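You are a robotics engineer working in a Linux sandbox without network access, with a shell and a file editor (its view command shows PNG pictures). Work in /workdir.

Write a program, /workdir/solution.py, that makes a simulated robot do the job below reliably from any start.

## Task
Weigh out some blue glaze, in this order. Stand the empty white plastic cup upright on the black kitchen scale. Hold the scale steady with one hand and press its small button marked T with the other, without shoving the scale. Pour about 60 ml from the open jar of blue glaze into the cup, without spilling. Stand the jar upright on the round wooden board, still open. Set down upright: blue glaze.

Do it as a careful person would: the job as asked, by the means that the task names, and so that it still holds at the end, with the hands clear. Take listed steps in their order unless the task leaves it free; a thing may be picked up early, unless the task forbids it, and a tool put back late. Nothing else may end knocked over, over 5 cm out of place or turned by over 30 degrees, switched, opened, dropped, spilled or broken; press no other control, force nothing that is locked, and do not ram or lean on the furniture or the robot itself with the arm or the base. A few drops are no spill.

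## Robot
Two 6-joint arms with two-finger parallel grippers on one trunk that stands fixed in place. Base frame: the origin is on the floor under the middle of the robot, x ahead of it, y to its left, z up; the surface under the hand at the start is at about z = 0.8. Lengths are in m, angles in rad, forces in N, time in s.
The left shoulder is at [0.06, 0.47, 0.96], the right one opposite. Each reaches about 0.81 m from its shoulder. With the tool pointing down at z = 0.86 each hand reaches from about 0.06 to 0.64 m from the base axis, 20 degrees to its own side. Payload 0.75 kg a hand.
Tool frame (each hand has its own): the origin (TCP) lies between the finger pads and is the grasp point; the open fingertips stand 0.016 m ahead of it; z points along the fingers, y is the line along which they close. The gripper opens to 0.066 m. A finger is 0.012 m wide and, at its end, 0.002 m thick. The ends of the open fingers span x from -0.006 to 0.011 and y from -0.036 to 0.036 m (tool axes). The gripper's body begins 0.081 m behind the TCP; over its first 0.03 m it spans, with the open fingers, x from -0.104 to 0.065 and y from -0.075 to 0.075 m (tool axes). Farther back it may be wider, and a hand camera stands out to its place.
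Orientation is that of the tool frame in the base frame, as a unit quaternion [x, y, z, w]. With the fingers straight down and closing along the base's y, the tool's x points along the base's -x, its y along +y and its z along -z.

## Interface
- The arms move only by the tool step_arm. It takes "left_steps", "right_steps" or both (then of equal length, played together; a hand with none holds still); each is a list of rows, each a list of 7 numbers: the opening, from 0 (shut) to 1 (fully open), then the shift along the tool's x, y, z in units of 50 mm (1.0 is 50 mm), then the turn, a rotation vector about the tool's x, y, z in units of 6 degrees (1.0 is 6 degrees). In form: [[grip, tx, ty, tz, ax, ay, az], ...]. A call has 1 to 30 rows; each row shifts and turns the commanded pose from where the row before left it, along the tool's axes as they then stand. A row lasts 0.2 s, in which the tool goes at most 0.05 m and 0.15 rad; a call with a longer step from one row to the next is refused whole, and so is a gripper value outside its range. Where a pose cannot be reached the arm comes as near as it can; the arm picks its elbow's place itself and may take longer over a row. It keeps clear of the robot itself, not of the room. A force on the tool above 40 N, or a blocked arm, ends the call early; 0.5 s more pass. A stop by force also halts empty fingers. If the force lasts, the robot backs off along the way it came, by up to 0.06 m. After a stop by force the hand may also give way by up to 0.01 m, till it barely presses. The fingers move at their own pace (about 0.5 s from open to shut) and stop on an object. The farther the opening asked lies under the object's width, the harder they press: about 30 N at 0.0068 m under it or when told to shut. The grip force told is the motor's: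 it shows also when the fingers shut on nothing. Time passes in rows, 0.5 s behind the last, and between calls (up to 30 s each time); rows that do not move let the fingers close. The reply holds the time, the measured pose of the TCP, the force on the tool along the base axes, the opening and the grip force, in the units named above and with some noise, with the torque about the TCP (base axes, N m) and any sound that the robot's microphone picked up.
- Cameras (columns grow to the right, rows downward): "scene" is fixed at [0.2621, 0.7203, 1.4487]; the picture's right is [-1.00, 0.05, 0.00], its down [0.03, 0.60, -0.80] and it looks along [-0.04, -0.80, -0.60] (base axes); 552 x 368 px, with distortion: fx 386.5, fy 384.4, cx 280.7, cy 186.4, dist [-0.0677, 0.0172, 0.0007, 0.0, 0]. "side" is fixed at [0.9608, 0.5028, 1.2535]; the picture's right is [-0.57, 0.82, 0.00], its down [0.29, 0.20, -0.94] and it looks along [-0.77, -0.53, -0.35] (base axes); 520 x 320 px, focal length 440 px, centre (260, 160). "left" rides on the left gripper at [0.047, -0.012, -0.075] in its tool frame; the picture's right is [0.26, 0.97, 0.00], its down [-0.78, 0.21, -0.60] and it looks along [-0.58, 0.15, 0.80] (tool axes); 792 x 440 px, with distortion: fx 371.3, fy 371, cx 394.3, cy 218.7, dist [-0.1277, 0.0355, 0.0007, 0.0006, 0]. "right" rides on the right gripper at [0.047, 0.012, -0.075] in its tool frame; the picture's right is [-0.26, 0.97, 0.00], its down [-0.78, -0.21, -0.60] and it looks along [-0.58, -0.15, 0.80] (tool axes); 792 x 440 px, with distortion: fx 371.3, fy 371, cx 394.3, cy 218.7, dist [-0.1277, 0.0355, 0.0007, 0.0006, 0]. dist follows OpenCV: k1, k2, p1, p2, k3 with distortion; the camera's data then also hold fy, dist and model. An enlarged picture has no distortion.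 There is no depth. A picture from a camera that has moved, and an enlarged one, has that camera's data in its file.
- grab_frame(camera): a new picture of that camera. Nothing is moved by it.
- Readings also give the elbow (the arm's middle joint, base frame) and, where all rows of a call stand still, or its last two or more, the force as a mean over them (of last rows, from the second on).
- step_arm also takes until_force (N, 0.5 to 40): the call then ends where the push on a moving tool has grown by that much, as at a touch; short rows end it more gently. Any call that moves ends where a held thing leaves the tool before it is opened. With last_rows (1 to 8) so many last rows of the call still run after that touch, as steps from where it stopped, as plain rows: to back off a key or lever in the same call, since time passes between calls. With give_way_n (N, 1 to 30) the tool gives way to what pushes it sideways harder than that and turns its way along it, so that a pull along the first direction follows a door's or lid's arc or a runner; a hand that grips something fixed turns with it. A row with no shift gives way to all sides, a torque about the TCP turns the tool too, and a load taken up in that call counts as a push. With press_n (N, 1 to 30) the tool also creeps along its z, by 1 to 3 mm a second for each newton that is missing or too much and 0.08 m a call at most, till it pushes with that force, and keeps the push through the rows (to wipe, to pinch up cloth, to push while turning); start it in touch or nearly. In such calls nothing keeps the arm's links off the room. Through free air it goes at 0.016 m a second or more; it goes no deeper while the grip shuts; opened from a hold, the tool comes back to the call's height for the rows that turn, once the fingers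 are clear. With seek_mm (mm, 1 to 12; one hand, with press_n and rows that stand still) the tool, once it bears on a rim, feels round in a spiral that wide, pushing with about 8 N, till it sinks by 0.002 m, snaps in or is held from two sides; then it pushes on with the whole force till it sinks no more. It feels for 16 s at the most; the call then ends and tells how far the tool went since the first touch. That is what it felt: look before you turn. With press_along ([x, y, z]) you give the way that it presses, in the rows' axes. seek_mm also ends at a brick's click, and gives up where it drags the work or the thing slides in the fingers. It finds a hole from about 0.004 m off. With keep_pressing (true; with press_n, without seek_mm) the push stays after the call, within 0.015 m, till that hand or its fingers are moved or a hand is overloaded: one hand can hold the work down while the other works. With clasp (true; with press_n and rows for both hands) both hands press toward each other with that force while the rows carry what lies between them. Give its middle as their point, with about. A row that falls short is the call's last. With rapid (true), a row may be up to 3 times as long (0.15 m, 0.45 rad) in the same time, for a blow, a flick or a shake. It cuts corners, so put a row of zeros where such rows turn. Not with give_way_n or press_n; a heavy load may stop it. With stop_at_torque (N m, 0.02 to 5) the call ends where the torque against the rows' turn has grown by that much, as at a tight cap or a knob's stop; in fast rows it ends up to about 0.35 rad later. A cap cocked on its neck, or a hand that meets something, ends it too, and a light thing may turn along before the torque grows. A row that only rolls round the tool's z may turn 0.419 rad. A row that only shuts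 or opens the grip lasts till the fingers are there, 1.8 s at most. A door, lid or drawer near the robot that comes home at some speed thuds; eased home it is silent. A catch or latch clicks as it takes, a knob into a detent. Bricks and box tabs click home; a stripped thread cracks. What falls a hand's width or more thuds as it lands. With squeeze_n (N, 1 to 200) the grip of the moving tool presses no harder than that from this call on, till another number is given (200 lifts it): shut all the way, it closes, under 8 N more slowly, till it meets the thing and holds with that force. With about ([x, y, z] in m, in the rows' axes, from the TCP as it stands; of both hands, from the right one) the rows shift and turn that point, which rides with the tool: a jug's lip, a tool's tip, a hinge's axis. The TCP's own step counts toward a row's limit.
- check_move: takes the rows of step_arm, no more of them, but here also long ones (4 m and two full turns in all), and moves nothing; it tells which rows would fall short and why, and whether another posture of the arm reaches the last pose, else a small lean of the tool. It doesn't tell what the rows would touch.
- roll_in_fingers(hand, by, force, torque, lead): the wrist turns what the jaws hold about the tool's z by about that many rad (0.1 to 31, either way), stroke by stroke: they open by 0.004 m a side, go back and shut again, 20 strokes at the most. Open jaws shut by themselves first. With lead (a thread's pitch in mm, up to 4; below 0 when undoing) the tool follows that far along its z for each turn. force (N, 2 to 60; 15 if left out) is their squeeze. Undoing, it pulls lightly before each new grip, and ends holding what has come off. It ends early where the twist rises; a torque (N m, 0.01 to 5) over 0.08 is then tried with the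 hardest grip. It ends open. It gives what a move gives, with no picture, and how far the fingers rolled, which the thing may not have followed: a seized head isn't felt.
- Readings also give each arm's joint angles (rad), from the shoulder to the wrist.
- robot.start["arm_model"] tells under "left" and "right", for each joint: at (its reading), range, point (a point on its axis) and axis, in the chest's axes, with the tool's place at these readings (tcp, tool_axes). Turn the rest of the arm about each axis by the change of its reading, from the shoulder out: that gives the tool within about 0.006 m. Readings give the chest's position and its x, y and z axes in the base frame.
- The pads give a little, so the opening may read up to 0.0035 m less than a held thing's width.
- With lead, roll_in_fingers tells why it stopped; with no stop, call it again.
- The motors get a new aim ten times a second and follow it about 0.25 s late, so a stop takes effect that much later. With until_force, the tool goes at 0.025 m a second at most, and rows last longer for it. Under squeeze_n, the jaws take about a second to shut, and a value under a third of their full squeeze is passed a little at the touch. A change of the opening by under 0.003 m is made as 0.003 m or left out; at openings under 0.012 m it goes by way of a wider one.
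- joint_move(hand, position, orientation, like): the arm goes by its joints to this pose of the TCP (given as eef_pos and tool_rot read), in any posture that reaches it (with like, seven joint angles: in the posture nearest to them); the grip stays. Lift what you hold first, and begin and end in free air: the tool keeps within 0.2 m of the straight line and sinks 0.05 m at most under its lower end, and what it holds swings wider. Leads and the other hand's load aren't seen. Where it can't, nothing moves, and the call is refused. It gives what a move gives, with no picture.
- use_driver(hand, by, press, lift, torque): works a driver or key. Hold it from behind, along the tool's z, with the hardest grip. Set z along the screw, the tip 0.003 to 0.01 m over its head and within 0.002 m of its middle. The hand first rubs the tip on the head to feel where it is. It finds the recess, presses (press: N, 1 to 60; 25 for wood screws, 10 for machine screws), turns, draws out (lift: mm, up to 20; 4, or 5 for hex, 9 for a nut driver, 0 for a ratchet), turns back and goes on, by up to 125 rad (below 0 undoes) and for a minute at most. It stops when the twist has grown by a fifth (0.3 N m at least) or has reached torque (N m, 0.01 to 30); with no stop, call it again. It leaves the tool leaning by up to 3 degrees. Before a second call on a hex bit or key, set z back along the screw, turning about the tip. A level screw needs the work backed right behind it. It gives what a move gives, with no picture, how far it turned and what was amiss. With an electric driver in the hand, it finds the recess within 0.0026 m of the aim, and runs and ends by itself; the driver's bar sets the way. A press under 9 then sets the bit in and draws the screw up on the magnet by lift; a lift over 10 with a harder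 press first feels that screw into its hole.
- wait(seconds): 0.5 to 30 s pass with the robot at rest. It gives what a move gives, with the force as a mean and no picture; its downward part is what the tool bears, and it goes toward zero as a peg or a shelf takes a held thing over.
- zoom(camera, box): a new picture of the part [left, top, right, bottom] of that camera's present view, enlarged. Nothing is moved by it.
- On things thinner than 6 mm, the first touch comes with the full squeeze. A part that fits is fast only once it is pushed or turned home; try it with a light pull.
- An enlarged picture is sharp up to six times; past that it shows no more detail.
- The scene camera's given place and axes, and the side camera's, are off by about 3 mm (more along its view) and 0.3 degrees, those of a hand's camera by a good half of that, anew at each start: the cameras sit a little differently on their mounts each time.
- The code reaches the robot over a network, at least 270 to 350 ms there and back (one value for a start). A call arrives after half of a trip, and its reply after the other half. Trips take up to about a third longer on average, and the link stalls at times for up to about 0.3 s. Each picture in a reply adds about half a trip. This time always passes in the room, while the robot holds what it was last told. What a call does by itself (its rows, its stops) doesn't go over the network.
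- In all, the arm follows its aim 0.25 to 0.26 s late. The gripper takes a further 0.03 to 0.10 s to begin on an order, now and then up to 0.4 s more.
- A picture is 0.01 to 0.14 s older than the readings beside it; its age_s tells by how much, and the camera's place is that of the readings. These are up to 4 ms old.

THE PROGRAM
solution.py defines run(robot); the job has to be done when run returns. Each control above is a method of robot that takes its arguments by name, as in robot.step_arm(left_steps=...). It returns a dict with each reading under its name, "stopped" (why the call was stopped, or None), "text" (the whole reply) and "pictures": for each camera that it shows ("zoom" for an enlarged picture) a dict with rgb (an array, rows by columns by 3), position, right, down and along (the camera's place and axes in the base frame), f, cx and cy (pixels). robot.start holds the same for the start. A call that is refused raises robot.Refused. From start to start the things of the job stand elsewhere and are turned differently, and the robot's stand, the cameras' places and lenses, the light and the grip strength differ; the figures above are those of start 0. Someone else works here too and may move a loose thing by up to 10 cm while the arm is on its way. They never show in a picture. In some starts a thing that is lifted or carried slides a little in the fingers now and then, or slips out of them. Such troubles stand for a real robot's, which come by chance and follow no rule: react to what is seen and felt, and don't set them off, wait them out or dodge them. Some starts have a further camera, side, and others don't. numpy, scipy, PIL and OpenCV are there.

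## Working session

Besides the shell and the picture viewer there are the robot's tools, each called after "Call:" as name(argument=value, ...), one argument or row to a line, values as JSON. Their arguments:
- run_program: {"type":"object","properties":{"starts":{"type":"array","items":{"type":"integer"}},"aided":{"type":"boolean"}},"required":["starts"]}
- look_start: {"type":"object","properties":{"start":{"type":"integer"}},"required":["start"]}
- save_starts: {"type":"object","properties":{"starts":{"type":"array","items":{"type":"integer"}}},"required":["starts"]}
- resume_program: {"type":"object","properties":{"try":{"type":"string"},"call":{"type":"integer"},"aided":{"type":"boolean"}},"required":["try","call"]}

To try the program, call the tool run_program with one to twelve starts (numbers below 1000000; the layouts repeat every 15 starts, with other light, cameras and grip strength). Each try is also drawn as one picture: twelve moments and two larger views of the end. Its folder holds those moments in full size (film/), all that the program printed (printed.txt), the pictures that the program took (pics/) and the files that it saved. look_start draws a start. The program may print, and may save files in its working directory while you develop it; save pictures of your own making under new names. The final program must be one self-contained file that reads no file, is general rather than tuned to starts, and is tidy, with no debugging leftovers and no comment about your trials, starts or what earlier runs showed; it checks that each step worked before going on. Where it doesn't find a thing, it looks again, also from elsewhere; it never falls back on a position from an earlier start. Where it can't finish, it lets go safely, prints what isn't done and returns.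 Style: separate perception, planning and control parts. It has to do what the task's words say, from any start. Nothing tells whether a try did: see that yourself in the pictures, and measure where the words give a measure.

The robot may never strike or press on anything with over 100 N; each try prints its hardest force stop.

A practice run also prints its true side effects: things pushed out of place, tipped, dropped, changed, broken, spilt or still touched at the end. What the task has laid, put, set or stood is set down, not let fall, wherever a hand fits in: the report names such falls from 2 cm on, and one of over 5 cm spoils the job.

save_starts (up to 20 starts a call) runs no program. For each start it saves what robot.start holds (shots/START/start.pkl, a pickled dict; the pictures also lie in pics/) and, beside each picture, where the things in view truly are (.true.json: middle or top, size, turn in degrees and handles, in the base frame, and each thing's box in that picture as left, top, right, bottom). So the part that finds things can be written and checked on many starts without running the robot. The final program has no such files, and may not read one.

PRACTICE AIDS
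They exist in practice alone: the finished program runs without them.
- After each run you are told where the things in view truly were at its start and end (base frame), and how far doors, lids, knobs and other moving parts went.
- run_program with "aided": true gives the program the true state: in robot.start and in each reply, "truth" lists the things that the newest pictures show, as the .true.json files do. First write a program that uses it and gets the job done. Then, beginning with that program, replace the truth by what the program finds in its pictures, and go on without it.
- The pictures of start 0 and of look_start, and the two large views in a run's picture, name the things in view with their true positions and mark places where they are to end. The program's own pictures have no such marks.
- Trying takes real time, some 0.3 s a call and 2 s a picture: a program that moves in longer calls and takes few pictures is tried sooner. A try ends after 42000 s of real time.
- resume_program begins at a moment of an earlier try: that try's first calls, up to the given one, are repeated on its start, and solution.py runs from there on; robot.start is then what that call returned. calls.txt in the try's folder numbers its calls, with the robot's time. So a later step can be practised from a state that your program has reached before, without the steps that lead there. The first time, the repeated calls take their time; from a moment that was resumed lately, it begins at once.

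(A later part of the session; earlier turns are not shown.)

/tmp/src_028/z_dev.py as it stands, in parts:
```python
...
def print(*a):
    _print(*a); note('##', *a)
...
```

View /workdir/view/a.png

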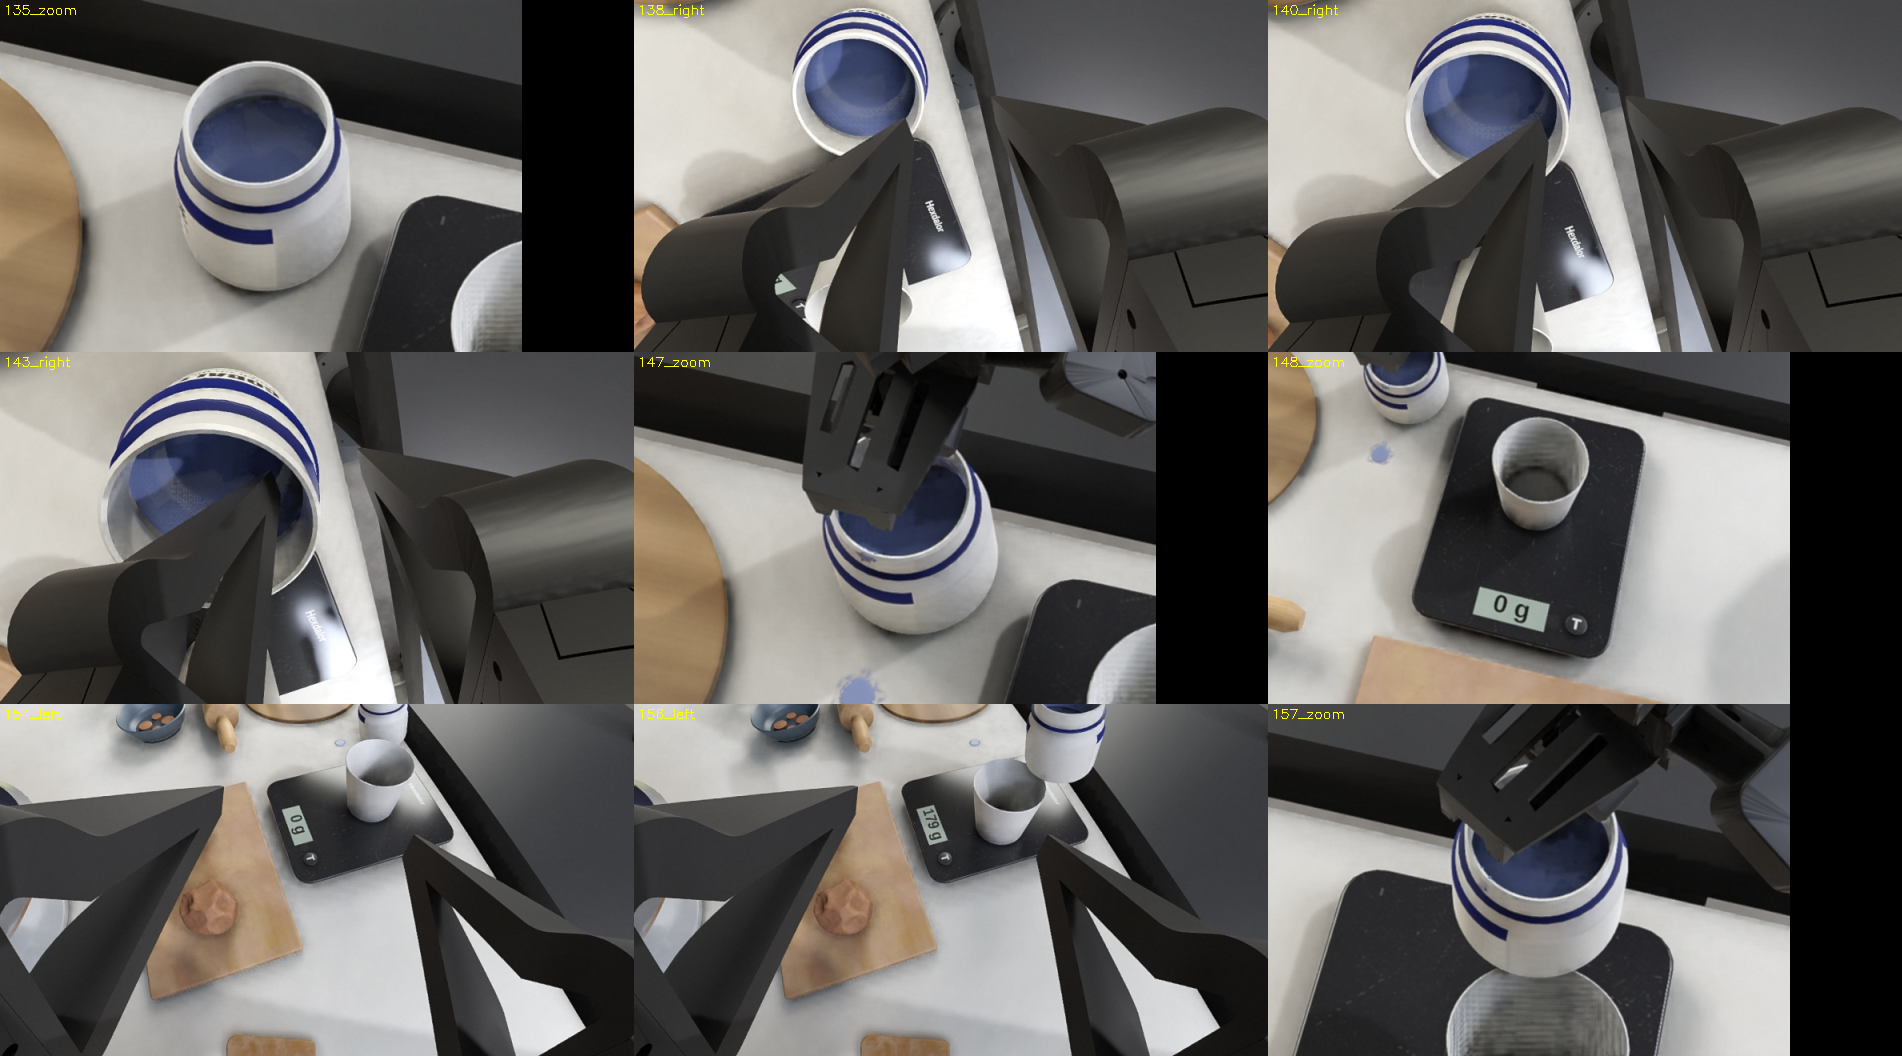

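```bash
cd /workdir; cat > tools/probe.py <<'E'
def run(robot):
    s = robot.start
    for k in ("time_s", "right_eef_pos", "right_tool_rot", "right_finger_gap", "right_finger_force", "right_wrist_force", "right_ft_torque", "right_joint angles"):
        print(k, s.get(k))
    for cam in ("scene", "side"):
        r = robot.grab_frame(camera=cam)
        for t in r.get("truth", []):
            if t["name"] in ("blue glaze jar", "mixing cup"):
                print(cam, {k: v for k, v in t.items() if k not in ("box", "boxes", "handles")})
E
cp tools/probe.py solution.py
```

```text
(no output)
```

Call:
resume_program(
  try="028_start90019",
  call=118,
  aided=true,
)

```text
start 90019: the program ran to its end; ended at 242 s after 2 calls; force stops 0; side effects: glaze blue is still touched; picture: runs/029_start90019/film.png
truly, at the start (base frame, m): mixing cup middle [0.301, 0.17, 0.838], turned 102.0 degrees; scale pan top [0.323, -0.028, 0.818], turned 90.0 degrees; scale middle [0.341, -0.028, 0.809], turned 90.0 degrees; scale tare button middle [0.427, 0.028, 0.819], slid to -0.0 (shut 0.0, open 0.002); blue glaze jar middle [0.257, -0.173, 0.841], turned -6.0 degrees; wooden bat middle [0.325, -0.36, 0.804], turned -90.0 degrees; large ball of soft clay middle [0.55, 0.06, 0.834]; rolling pin middle [0.485, -0.34, 0.828], turned -90.0 degrees; wooden rib middle [0.53, 0.222, 0.803], turned -20.0 degrees; small ball of soft clay middle [0.56, -0.055, 0.831]; clay board middle [0.555, 0.0, 0.806], turned -88.0 degrees; cut-out clay disc middle [0.58, -0.33, 0.809], turned -90.0 degrees; cut-out clay disc middle [0.6, -0.31, 0.809], turned -90.0 degrees; scrap dish middle [0.6, -0.33, 0.818], turned -90.0 degrees
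truly, at the end (base frame, m): mixing cup middle [0.323, -0.03, 0.856], turned 59.0 degrees; scale pan top [0.323, -0.028, 0.818], turned 91.0 degrees; scale middle [0.341, -0.028, 0.809], turned 91.0 degrees; scale tare button middle [0.427, 0.028, 0.819], slid to -0.0 (shut 0.0, open 0.002); blue glaze jar middle [0.252, -0.173, 0.842], turned -6.0 degrees; wooden bat middle [0.325, -0.36, 0.804], turned -90.0 degrees; rolling pin middle [0.485, -0.34, 0.828], turned -90.0 degrees; small ball of soft clay middle [0.56, -0.055, 0.831]; clay board middle [0.555, 0.0, 0.806], turned -88.0 degrees; cordless drill middle [0.558, 0.399, 0.893], turned 10.0 degrees; drill trigger middle [0.587, 0.404, 0.915], slid to -0.0 (shut 0.0, open 0.008); cut-out clay disc middle [0.58, -0.33, 0.809], turned -90.0 degrees; large ball of soft clay middle [0.55, 0.06, 0.834]; drill clutch ring middle [0.613, 0.408, 0.958], turned to 320.4 degrees (shut 0.0, open 320.0); blue glaze jar lid middle [0.3, -0.56, 0.807], turned -90.0 degrees; cut-out clay disc middle [0.6, -0.31, 0.809], turned -90.0 degrees
truly, parts that move: scale tare button slides from 0 (shut) to 2 (open) mm: -0 at the start, -0 to 1.1 on the way, -0 at the end; drill trigger slides from 0 (shut) to 8 (open) mm: -0 at the start, -0 to -0 on the way, -0 at the end; drill clutch ring turns from 0 (shut) to 320 (open) degrees: 320.4 at the start, 320.4 to 320.4 on the way, 320.4 at the end; drill chuck with its bit turns from 0 (shut) to 90 (open) degrees: 0 at the start, 0 to 0 on the way, 0 at the end; wheel speed dial turns from 0 (shut) to 240 (open) degrees: 0 at the start, 0 to 0 on the way, 0 at the end
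time_s 240.8
right_eef_pos [0.2238, -0.1684, 0.8819]
right_tool_rot [-0.646, 0.751, 0.103, -0.086]
right_finger_gap 0.0049
right_finger_force 32.8
right_wrist_force [1.4, 2.3, 6.0]
right_ft_torque [-0.25, -0.15, 0.04]
right_joint angles [0.935, 0.194, 0.0, 1.976, 0.267, 1.114, -0.621]
scene {'name': 'mixing cup', 'centre': [0.323, -0.03, 0.856], 'size': [0.08, 0.078, 0.075], 'yaw': 59.0, 'tilt': 0, 'foot_top_z': [0.818, 0.893]}
scene {'name': 'blue glaze jar', 'centre': [0.252, -0.173, 0.842], 'size': [0.076, 0.076, 0.083], 'yaw': -6.0, 'tilt': 0, 'foot_top_z': [0.8, 0.883]}
side {'name': 'mixing cup', 'centre': [0.323, -0.03, 0.856], 'size': [0.08, 0.078, 0.075], 'yaw': 59.0, 'tilt': 0, 'foot_top_z': [0.818, 0.893]}
side {'name': 'blue glaze jar', 'centre': [0.252, -0.173, 0.842], 'size': [0.076, 0.076, 0.083], 'yaw': -6.0, 'tilt': 0, 'foot_top_z': [0.8, 0.883]}
```

Call:
resume_program(
  try="028_start90019",
  call=119,
  aided=true,
)

```text
start 90019: the program ran to its end; ended at 244 s after 2 calls; force stops 0; side effects: glaze blue is still touched; picture: runs/030_start90019/film.png
truly, at the start (base frame, m): mixing cup middle [0.301, 0.17, 0.838], turned 102.0 degrees; scale pan top [0.323, -0.028, 0.818], turned 90.0 degrees; scale middle [0.341, -0.028, 0.809], turned 90.0 degrees; scale tare button middle [0.427, 0.028, 0.819], slid to -0.0 (shut 0.0, open 0.002); blue glaze jar middle [0.257, -0.173, 0.841], turned -6.0 degrees; wooden bat middle [0.325, -0.36, 0.804], turned -90.0 degrees; large ball of soft clay middle [0.55, 0.06, 0.834]; rolling pin middle [0.485, -0.34, 0.828], turned -90.0 degrees; wooden rib middle [0.53, 0.222, 0.803], turned -20.0 degrees; small ball of soft clay middle [0.56, -0.055, 0.831]; clay board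 middle [0.555, 0.0, 0.806], turned -88.0 degrees; cut-out clay disc middle [0.58, -0.33, 0.809], turned -90.0 degrees; cut-out clay disc middle [0.6, -0.31, 0.809], turned -90.0 degrees; scrap dish middle [0.6, -0.33, 0.818], turned -90.0 degrees
truly, at the end (base frame, m): mixing cup middle [0.323, -0.03, 0.856], turned 59.0 degrees; scale pan top [0.323, -0.028, 0.818], turned 91.0 degrees; scale middle [0.341, -0.028, 0.809], turned 91.0 degrees; scale tare button middle [0.427, 0.028, 0.819], slid to -0.0 (shut 0.0, open 0.002); blue glaze jar middle [0.243, -0.174, 0.846], turned -10.0 degrees; wooden bat middle [0.325, -0.36, 0.804], turned -90.0 degrees; rolling pin middle [0.485, -0.34, 0.828], turned -90.0 degrees; small ball of soft clay middle [0.56, -0.055, 0.831]; cordless drill middle [0.558, 0.399, 0.893], turned 10.0 degrees; clay board middle [0.555, 0.0, 0.806], turned -88.0 degrees; drill trigger middle [0.587, 0.404, 0.915], slid to -0.0 (shut 0.0, open 0.008); cut-out clay disc middle [0.58, -0.33, 0.809], turned -90.0 degrees; drill clutch ring middle [0.613, 0.408, 0.958], turned to 320.4 degrees (shut 0.0, open 320.0); large ball of soft clay middle [0.55, 0.06, 0.834]; blue glaze jar lid middle [0.3, -0.56, 0.807], turned -90.0 degrees; cut-out clay disc middle [0.6, -0.31, 0.809], turned -90.0 degrees
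truly, parts that move: scale tare button slides from 0 (shut) to 2 (open) mm: -0 at the start, -0 to -0 on the way, -0 at the end; drill trigger slides from 0 (shut) to 8 (open) mm: -0 at the start, -0 to -0 on the way, -0 at the end; drill clutch ring turns from 0 (shut) to 320 (open) degrees: 320.4 at the start, 320.4 to 320.4 on the way, 320.4 at the end
time_s 242.8
right_eef_pos [0.2239, -0.1691, 0.9094]
right_tool_rot [-0.647, 0.751, 0.101, -0.09]
right_finger_gap 0.0038
right_finger_force 32.6
right_wrist_force [0.1, -0.1, -10.8]
right_ft_torque [0.29, -0.19, -0.06]
right_joint angles [0.935, 0.148, 0.0, 1.93, 0.253, 1.208, -0.593]
scene {'name': 'mixing cup', 'centre': [0.323, -0.03, 0.856], 'size': [0.08, 0.078, 0.075], 'yaw': 59.0, 'tilt': 0, 'foot_top_z': [0.818, 0.893]}
scene {'name': 'blue glaze jar', 'centre': [0.243, -0.174, 0.846], 'size': [0.076, 0.076, 0.083], 'yaw': -10.0, 'tilt': 11, 'foot_top_z': [0.797, 0.895]}
side {'name': 'mixing cup', 'centre': [0.323, -0.03, 0.856], 'size': [0.08, 0.078, 0.075], 'yaw': 59.0, 'tilt': 0, 'foot_top_z': [0.818, 0.893]}
side {'name': 'blue glaze jar', 'centre': [0.243, -0.174, 0.846], 'size': [0.076, 0.076, 0.083], 'yaw': -10.0, 'tilt': 11, 'foot_top_z': [0.797, 0.895]}
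```

Call:
resume_program(
  try="028_start90019",
  call=127,
  aided=true,
)

```text
start 90019: the program ran to its end; ended at 262 s after 2 calls; force stops 0; side effects: glaze blue is still touched; picture: runs/031_start90019/film.png
truly, at the start (base frame, m): mixing cup middle [0.301, 0.17, 0.838], turned 102.0 degrees; scale pan top [0.323, -0.028, 0.818], turned 90.0 degrees; scale middle [0.341, -0.028, 0.809], turned 90.0 degrees; scale tare button middle [0.427, 0.028, 0.819], slid to -0.0 (shut 0.0, open 0.002); blue glaze jar middle [0.257, -0.173, 0.841], turned -6.0 degrees; wooden bat middle [0.325, -0.36, 0.804], turned -90.0 degrees; large ball of soft clay middle [0.55, 0.06, 0.834]; rolling pin middle [0.485, -0.34, 0.828], turned -90.0 degrees; wooden rib middle [0.53, 0.222, 0.803], turned -20.0 degrees; small ball of soft clay middle [0.56, -0.055, 0.831]; clay board middle [0.555, 0.0, 0.806], turned -88.0 degrees; cut-out clay disc middle [0.58, -0.33, 0.809], turned -90.0 degrees; cut-out clay disc middle [0.6, -0.31, 0.809], turned -90.0 degrees; scrap dish middle [0.6, -0.33, 0.818], turned -90.0 degrees
truly, at the end (base frame, m): mixing cup middle [0.344, 0.001, 0.856], turned 40.0 degrees; scale pan top [0.323, -0.028, 0.818], turned 91.0 degrees; scale middle [0.341, -0.028, 0.809], turned 91.0 degrees; scale tare button middle [0.427, 0.028, 0.819], slid to -0.0 (shut 0.0, open 0.002); blue glaze jar middle [0.284, -0.015, 0.938], turned -39.0 degrees; wooden bat middle [0.325, -0.36, 0.804], turned -90.0 degrees; large ball of soft clay middle [0.55, 0.06, 0.834]; wooden rib middle [0.53, 0.222, 0.803], turned -20.0 degrees; clay board middle [0.555, 0.0, 0.806], turned -88.0 degrees; drill clutch ring middle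 [0.613, 0.408, 0.958], turned to 320.4 degrees (shut 0.0, open 320.0); drill trigger middle [0.587, 0.404, 0.915], slid to -0.0 (shut 0.0, open 0.008); cordless drill middle [0.558, 0.399, 0.893], turned 10.0 degrees; small ball of soft clay middle [0.56, -0.055, 0.831]; drill chuck with its bit middle [0.65, 0.415, 0.958], turned to 0.0 degrees (shut 0.0, open 90.0); small round pot middle [0.768, -0.023, 0.946], turned -98.0 degrees; small round pot middle [0.749, -0.074, 0.946], turned -98.0 degrees
truly, parts that move: scale tare button slides from 0 (shut) to 2 (open) mm: -0 at the start, -0 to -0 on the way, -0 at the end; drill trigger slides from 0 (shut) to 8 (open) mm: -0 at the start, -0 to -0 on the way, -0 at the end; drill clutch ring turns from 0 (shut) to 320 (open) degrees: 320.4 at the start, 320.4 to 320.4 on the way, 320.4 at the end; drill chuck with its bit turns from 0 (shut) to 90 (open) degrees: 0 at the start, 0 to 0 on the way, 0 at the end
time_s 261.2
right_eef_pos [0.2719, -0.0021, 1.0022]
right_tool_rot [-0.454, 0.882, 0.082, -0.098]
right_finger_gap 0.0035
right_finger_force 32.7
right_wrist_force [-12.4, -23.0, -8.3]
right_ft_torque [0.2, -0.2, -0.04]
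right_joint angles [1.051, 0.646, 0.0, 0.82, 0.25, 1.749, 0.134]
scene {'name': 'mixing cup', 'centre': [0.344, 0.001, 0.856], 'size': [0.08, 0.078, 0.075], 'yaw': 40.0, 'tilt': 0, 'foot_top_z': [0.818, 0.893]}
scene {'name': 'blue glaze jar', 'centre': [0.284, -0.015, 0.938], 'size': [0.076, 0.076, 0.083], 'yaw': -39.0, 'tilt': 10, 'foot_top_z': [0.888, 0.988]}
side {'name': 'mixing cup', 'centre': [0.344, 0.001, 0.856], 'size': [0.08, 0.078, 0.075], 'yaw': 40.0, 'tilt': 0, 'foot_top_z': [0.818, 0.893]}
side {'name': 'blue glaze jar', 'centre': [0.284, -0.015, 0.938], 'size': [0.076, 0.076, 0.083], 'yaw': -39.0, 'tilt': 10, 'foot_top_z': [0.888, 0.988]}
```

```bash
cd /workdir; cp /tmp/solution_028.py solution.py; wc -l src/*.py; cat src/a_geometry.py
```

```text
  315 src/a_geometry.py
  614 src/b_perception.py
  260 src/c_planning.py
  127 src/d_control.py
  377 src/e_job.py
   85 src/z_dev.py
 1778 total
"""Weigh out glaze with a two-armed robot.

The cup goes on the scale, the scale is steadied and tared, 60 ml are poured while the
display is read, and the jar is stood on the round board.

Parts: geometry, known shapes, kinematics, perception, planning, control, the job.
Poses are 4 x 4 matrices in the base frame; most functions take stacks of them.
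"""
import itertools
from collections import namedtuple

import cv2
import numpy as np
from scipy.ndimage import map_coordinates
from scipy.spatial.transform import Rotation


class Trouble(Exception):
    """A step of the job did not work; it may be tried again."""


class NoWay(Trouble):
    """The planner has found no safe pose or way."""


# ======================================================================================
# Geometry
# ======================================================================================

UP = np.array([0.0, 0.0, 1.0])
DEG = np.pi / 180
NO_SPHERES = np.zeros((0, 4))


def unit(vectors):
    return vectors / (np.linalg.norm(vectors, axis=-1, keepdims=True) + 1e-12)


def heading(angle):
    """Level unit vector at this azimuth."""
    return np.stack([np.cos(angle), np.sin(angle), np.zeros_like(angle)], axis=-1)


def frame(shift=(0, 0, 0), turn=(0, 0, 0)):
    """Pose from a position and a rotation vector."""
    shift, turn = np.broadcast_arrays(np.asarray(shift, float), np.asarray(turn, float))
    pose = np.zeros(shift.shape[:-1] + (4, 4))
    matrices = Rotation.from_rotvec(turn.reshape(-1, 3).copy()).as_matrix()
    pose[..., :3, :3] = matrices.reshape(turn.shape + (3,))
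    pose[..., :3, 3] = shift
    pose[..., 3, 3] = 1
    return pose


def frame_of(origin, axes):
    """Pose from a position and its three axes."""
    pose = frame(origin)
    pose[:3, :3] = Rotation.from_matrix(np.transpose(axes)).as_matrix()
    return pose


def spin(axis, angle):
    """Turn about the x (0), y (1) or z (2) axis."""
    return frame(turn=np.multiply.outer(angle, np.eye(3)[axis]))


def place(pose):
    return pose[..., :3, 3]


def turn_of(pose):
    return Rotation.from_matrix(pose[..., :3, :3]).as_rotvec()


def tilt_of(pose):
    return np.arccos(np.clip(pose[..., 2, 2], -1, 1))


def raised(pose, height):
    return frame(np.multiply.outer(height, UP)) @ pose


def carry(pose, points):
    """Points (n x 3) of a frame, in the frame's parent."""
    return points @ np.swapaxes(pose[..., :3, :3], -1, -2) + place(pose)[..., None, :]


def blend(first, last, shares):
    """Poses on the straight way from one pose to another."""
    turns = np.outer(shares, turn_of(np.linalg.inv(first) @ last))
    poses = first @ frame(turn=turns)
    poses[:, :3, 3] = place(first) + np.outer(shares, place(last) - place(first))
    return poses


def grid(*ranges):
    """All combinations of the values, one flat array for each range."""
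    return [values.ravel() for values in np.meshgrid(*ranges, indexing="ij")]


def all_round(count):
    return np.arange(count) * 2 * np.pi / count


def ring(radius, height, count=60):
    return radius * heading(all_round(count)) + height * UP


def rounded_rectangle(width, length, corner, height):
    arcs = []
    for quarter, (x, y) in enumerate([(1, 1), (-1, 1), (-1, -1), (1, -1)]):
        middle = [x * (width / 2 - corner), y * (length / 2 - corner), height]
        arcs.append(middle + corner * heading((quarter + np.linspace(0, 1, 6)) * np.pi / 2))
    return np.vstack(arcs)


def with_radius(centres, radius):
    """Spheres as rows of x, y, z and radius."""
    radii = np.broadcast_to(radius, centres.shape[:-1])
    return np.concatenate([centres, radii[..., None]], axis=-1)


def grown(spheres, margin):
    return spheres + [0, 0, 0, margin]


def apart(spheres, others):
    """Least distance between two sets of spheres."""
    ours, theirs = spheres[..., :, None, :], others[..., None, :, :]
    distances = np.linalg.norm(ours[..., :3] - theirs[..., :3], axis=-1)
    return (distances - ours[..., 3] - theirs[..., 3]).min((-2, -1), initial=np.inf)


def hidden(eye, targets, spheres):
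    """Which of the targets lie behind one of the spheres."""
    rays = targets - eye[..., None, :]
    ranges = np.linalg.norm(rays, axis=-1, keepdims=True)
    centres = spheres[..., :3] - eye[..., None, :]
    along = unit(rays) @ np.swapaxes(centres, -1, -2)
    spare = (centres ** 2).sum(-1) - spheres[..., 3] ** 2
    return ((along > 0) & (along < ranges) & (along ** 2 > spare[..., None, :])).any(-1)


# ======================================================================================
# Known shapes. A thing's frame lies in the middle of its top, z up.
# ======================================================================================

TABLE = 0.8
WORK_AREA = np.array([[0.17, -0.58], [0.58, 0.50]])

# The glaze weighs about a gram a millilitre.
TARGET_GRAMS, TOLERANCE_GRAMS = 60, 6

# hull: points round the outside; colour: powers of red, green and blue that bring it out;
# faintest: least relative contrast of its edges; radius, rim: a vessel's widest and its rim's.
Shape = namedtuple("Shape", "height hull colour faintest radius rim", defaults=[None, None])
SCALE_TOP = rounded_rectangle(0.17, 0.22, 0.018, -0.0005)
SHAPES = {
    "scale": Shape(height=0.018, colour=(0.3, 0.5, 0.2), faintest=0.08,
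                   hull=np.vstack([SCALE_TOP, SCALE_TOP - 0.0045 * UP])),
    "board": Shape(height=0.008, colour=(-0.7, 0.0, 1.0), faintest=0.05,
                   hull=np.vstack([ring(0.1145, -0.001), ring(0.1145, -0.007)])),
    "cup": Shape(height=0.075, colour=(0.3, 0.5, 0.2), faintest=0.03, radius=0.040, rim=0.0385,
                 hull=np.vstack([ring(0.0395, 0), ring(0.031, -0.074)])),
    "jar": Shape(height=0.083, colour=(0.7, 0.3, 0.0), faintest=0.08, radius=0.038, rim=0.0305,
                 hull=np.vstack([ring(0.032, 0), ring(0.038, -0.025), ring(0.038, -0.079)])),
}
VESSELS = ("cup", "jar")

# What a vessel is stood on, and the middle of the room that there is for it.
SUPPORTS = {"scale": np.array([0.0, 0.018, 0.0]), "board": np.zeros(3)}

# Places on the scale. Only the strip beside the display can be pressed without being weighed.
DISPLAY = np.array([0.0, -0.087, 0.0])
DISPLAY_SIZE = np.array([0.0607, 0.025])
BUTTON = np.array([0.055, -0.087, 0.003])
STEADY_SPOT = np.array([-0.062, -0.090, 0.0])
DISPLAY_OUTLINE = rounded_rectangle(*DISPLAY_SIZE, 0.0002, 0.0) + DISPLAY

# The display's digits, in cells of 1.5 mm.
DIGITS = """
........ ....-... ...--... ...-.... ........ ........ ...--... .------. ...--... ...--...
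.-+##+-. ..+##-.. .-####-. .-###+-. ...-##-. .######. .-####-. +######- .+####-. .-###+-.
.+#++#+. .####-.. -##--##. -##-+##. ...+##+. -#+----. .+#--##. -----##- -#+--##. -##-+#+.
-#+..+#- -+.+#-.. -+-..+#- -+-..##. ..-#+#+. -#+..... -#+..-.. ....-#+. -#+..+#- +#+..+#-
-#+..+#- ...+#-.. .....##. ....-#+. ..#+-#-. -#+++-.. +#----.. ....+#.. -#+.-##. +#-..+#-
-#-..+#- ...+#-.. ....+#+. ..-##+-. .++.-#-. -#####+. +#+###+. ...-#-.. .-####-. -#+..##-
-#-..+#- ...+#-.. ..-+#+.. ..-+##-. -#-.-#-. -+-..+#- +#+.-##- ...##... -##-+#+. .+#####-
-#-..+#- ...+#-.. .-##-... .....+#- ##+-+#+- .....+#- +#-..+#- ..-#+... +#-..+#- ..-+-+#-
-#+..+#. ...+#-.. .##-.... ++-..+#- +######+ -+-..+#- -#+..+#- ..+#-... +#-..+#- .--..+#.
.+#--#+. .--##+-- +##++++- -#+-+##. ....-#-. -#+-+##. .##--##. ..##.... -#+--##- -##-+#+.
.-+##+.. -######- +######- .+####-. ....-#-. .+###+-. .-+##+-. ..#+.... .+####-. .-###+..
...--... ........ ........ ...--... ........ ....-... ........ ........ ....-... ...-....
"""
DIGIT_CELL, DIGIT_PITCH, NUMBER_MIDDLE = 0.0015, 0.012, np.array([-0.0096, 0.0022, 0.0])

# The hand as spheres in the tool frame; a finger's y counts from its pad.
FULL_GAP = 0.066
FINGERTIP = np.array([0.0025, 0.0, 0.018])
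FINGER = np.array([(7, 1, 13, 5), (-2, 4, 10, 6), (5, 5, 3, 9), (3, 9, -7, 12), (0, 15, -18, 17),
                   (1, 15, -26, 18), (-11, 10, -43, 15), (22, 13, -51, 10), (17, 22, -55, 14),
                   (11, 10, -70, 19)]) / 1000
PALM = np.array([(0, -58, -93, 26), (0, -20, -93, 26), (0, 20, -93, 26), (0, 58, -93, 26),
                 (-82, 0, -112, 32), (-45, 0, -120, 24), (0, 0, -130, 36), (0, 0, -165, 35),
                 (52, 0, -86, 24)]) / 1000
FINGER_SPHERES = 2 * len(FINGER)
CAMERA_SPHERE = FINGER_SPHERES + len(PALM) - 1


def standing(name, position, yaw=0.0, floor=TABLE):
    """Pose of a thing that stands upright on a surface."""
    top = [position[0], position[1], floor + SHAPES[name].height]
    return frame(top, np.multiply.outer(yaw, UP))


def lies_over(name, pose, point):
    """Whether a point is over the top of the scale or the board."""
    x, y, _ = carry(np.linalg.inv(pose), point[None])[0]
    outline = cv2.convexHull(np.float32(SHAPES[name].hull[:, :2]))
    return cv2.pointPolygonTest(outline, (float(x), float(y)), False) > 0


def foot_of(name, pose):
    return carry(pose, -SHAPES[name].height * UP[None])[..., 0, :]


def vessel_spheres(name, pose):
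    """Three rings of spheres that fill a vessel."""
    depths = np.linspace(0.014, SHAPES[name].height - 0.014, 3)
    centres = np.vstack([ring(SHAPES[name].radius - 0.018, -depth, 6) for depth in depths])
    return with_radius(carry(pose, centres), 0.021)


# ======================================================================================
# Kinematics
# ======================================================================================

SIDES = ("left", "right")
OTHER = {"left": "right", "right": "left"}
JOINTS = [0, 1, 3, 4, 5, 6]


class Kinematics:
    """A six-joint arm with a ball wrist, elbow up."""

    LEAST_BEND = 0.3

    def __init__(self, start, side):
        model = start["arm_model"][side]
        chest = frame_of(start["chest position"], start["chest axes"])
        points = carry(chest, np.array(model["point"])[JOINTS])
        mirrored = np.sign(model["axis"][0][2])
        self.signs = np.array([mirrored, 1, 1, mirrored, 1, mirrored])
        angles = self.from_readings(model["at"])
        self.limits = np.sort(self.signs[:, None] * np.array(model["range"])[JOINTS])
        self.shoulder = points[1]
        upper, fore = points[2] - points[1], points[4] - points[2]
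        self.upper, self.fore = np.linalg.norm(upper), np.linalg.norm(fore)
        azimuth = np.arctan2(*(upper + fore)[1::-1])
        upper_lean, fore_lean = (np.arctan2(v @ heading(azimuth), v[2]) for v in (upper, fore))
        self.zero = np.zeros(6)
        self.zero[:3] = angles[:3] - [azimuth, upper_lean, fore_lean - upper_lean]
        self.flange = np.eye(4)
        tool = chest @ frame_of(model["tcp"], model["tool_axes"])
        self.flange = np.linalg.inv(self.pose(angles)) @ tool

    def from_readings(self, readings):
        """The six joint angles, counted the same way round for both arms."""
        return self.signs * np.array(readings)[JOINTS]

    def bend(self, angles):
        """How far the elbow is from being stretched."""
        return angles[..., 2] - self.zero[2]

    def _forearm(self, angles):
        """The elbow's place, and the frame at the wrist whose x runs along the forearm."""
        base, lean, bend = np.moveaxis(angles - self.zero, -1, 0)[:3]
        upper = spin(2, base) @ spin(1, lean - np.pi / 2)
        elbow = self.shoulder + self.upper * upper[..., :3, 0]
        wrist = upper @ spin(1, bend)
        wrist[..., :3, 3] = elbow + self.fore * wrist[..., :3, 0]
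        return elbow, wrist

    def pose(self, angles):
        roll, pitch, twist = np.moveaxis(angles, -1, 0)[3:]
        wrist = self._forearm(angles)[1]
        return wrist @ spin(0, roll) @ spin(1, pitch) @ spin(0, twist) @ self.flange

    def solve(self, poses):
        """Joint angles for tool poses; the hand comes as near as it can to what is too far."""
        wrist = poses @ np.linalg.inv(self.flange)
        reach = place(wrist) - self.shoulder
        length = np.linalg.norm(reach, axis=-1)
        cosine = (length ** 2 - self.upper ** 2 - self.fore ** 2) / (2 * self.upper * self.fore)
        bend = np.arccos(np.clip(cosine, -1, np.cos(self.LEAST_BEND)))
        back = np.arctan2(self.fore * np.sin(bend), self.upper + self.fore * np.cos(bend))
        angles = np.zeros(bend.shape + (6,)) + self.zero
        angles[..., 0] += np.arctan2(reach[..., 1], reach[..., 0])
        angles[..., 1] += np.arctan2(np.hypot(reach[..., 0], reach[..., 1]), reach[..., 2]) - back
        angles[..., 2] += bend
        hand = np.swapaxes(self._forearm(angles)[1], -1, -2)[..., :3, :3] @ wrist[..., :3, :3]
        angles[..., 3] = np.arctan2(hand[..., 1, 0], -hand[..., 2, 0])
        angles[..., 4] = np.arccos(np.clip(hand[..., 0, 0], -1, 1))
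        angles[..., 5] = np.arctan2(hand[..., 0, 1], hand[..., 0, 2])
        return angles

    def spheres(self, angles, gap):
        """Fingers, palm, forearm and upper arm as spheres."""
        finger = FINGER + [0, gap / 2, 0, 0]
        hand = np.vstack([finger, finger * [1, -1, 1, 1], PALM])
        elbow, wrist = self._forearm(angles)
        links = [place(wrist) + share * (elbow - place(wrist)) for share in np.linspace(0, 1, 8)]
        links += [elbow + share * (self.shoulder - elbow) for share in np.linspace(0.2, 1, 5)]
        centres = np.concatenate([carry(self.pose(angles), hand[:, :3]), np.stack(links, -2)], -2)
        return with_radius(centres, np.r_[hand[:, 3], np.full(len(links), 0.038)])
```

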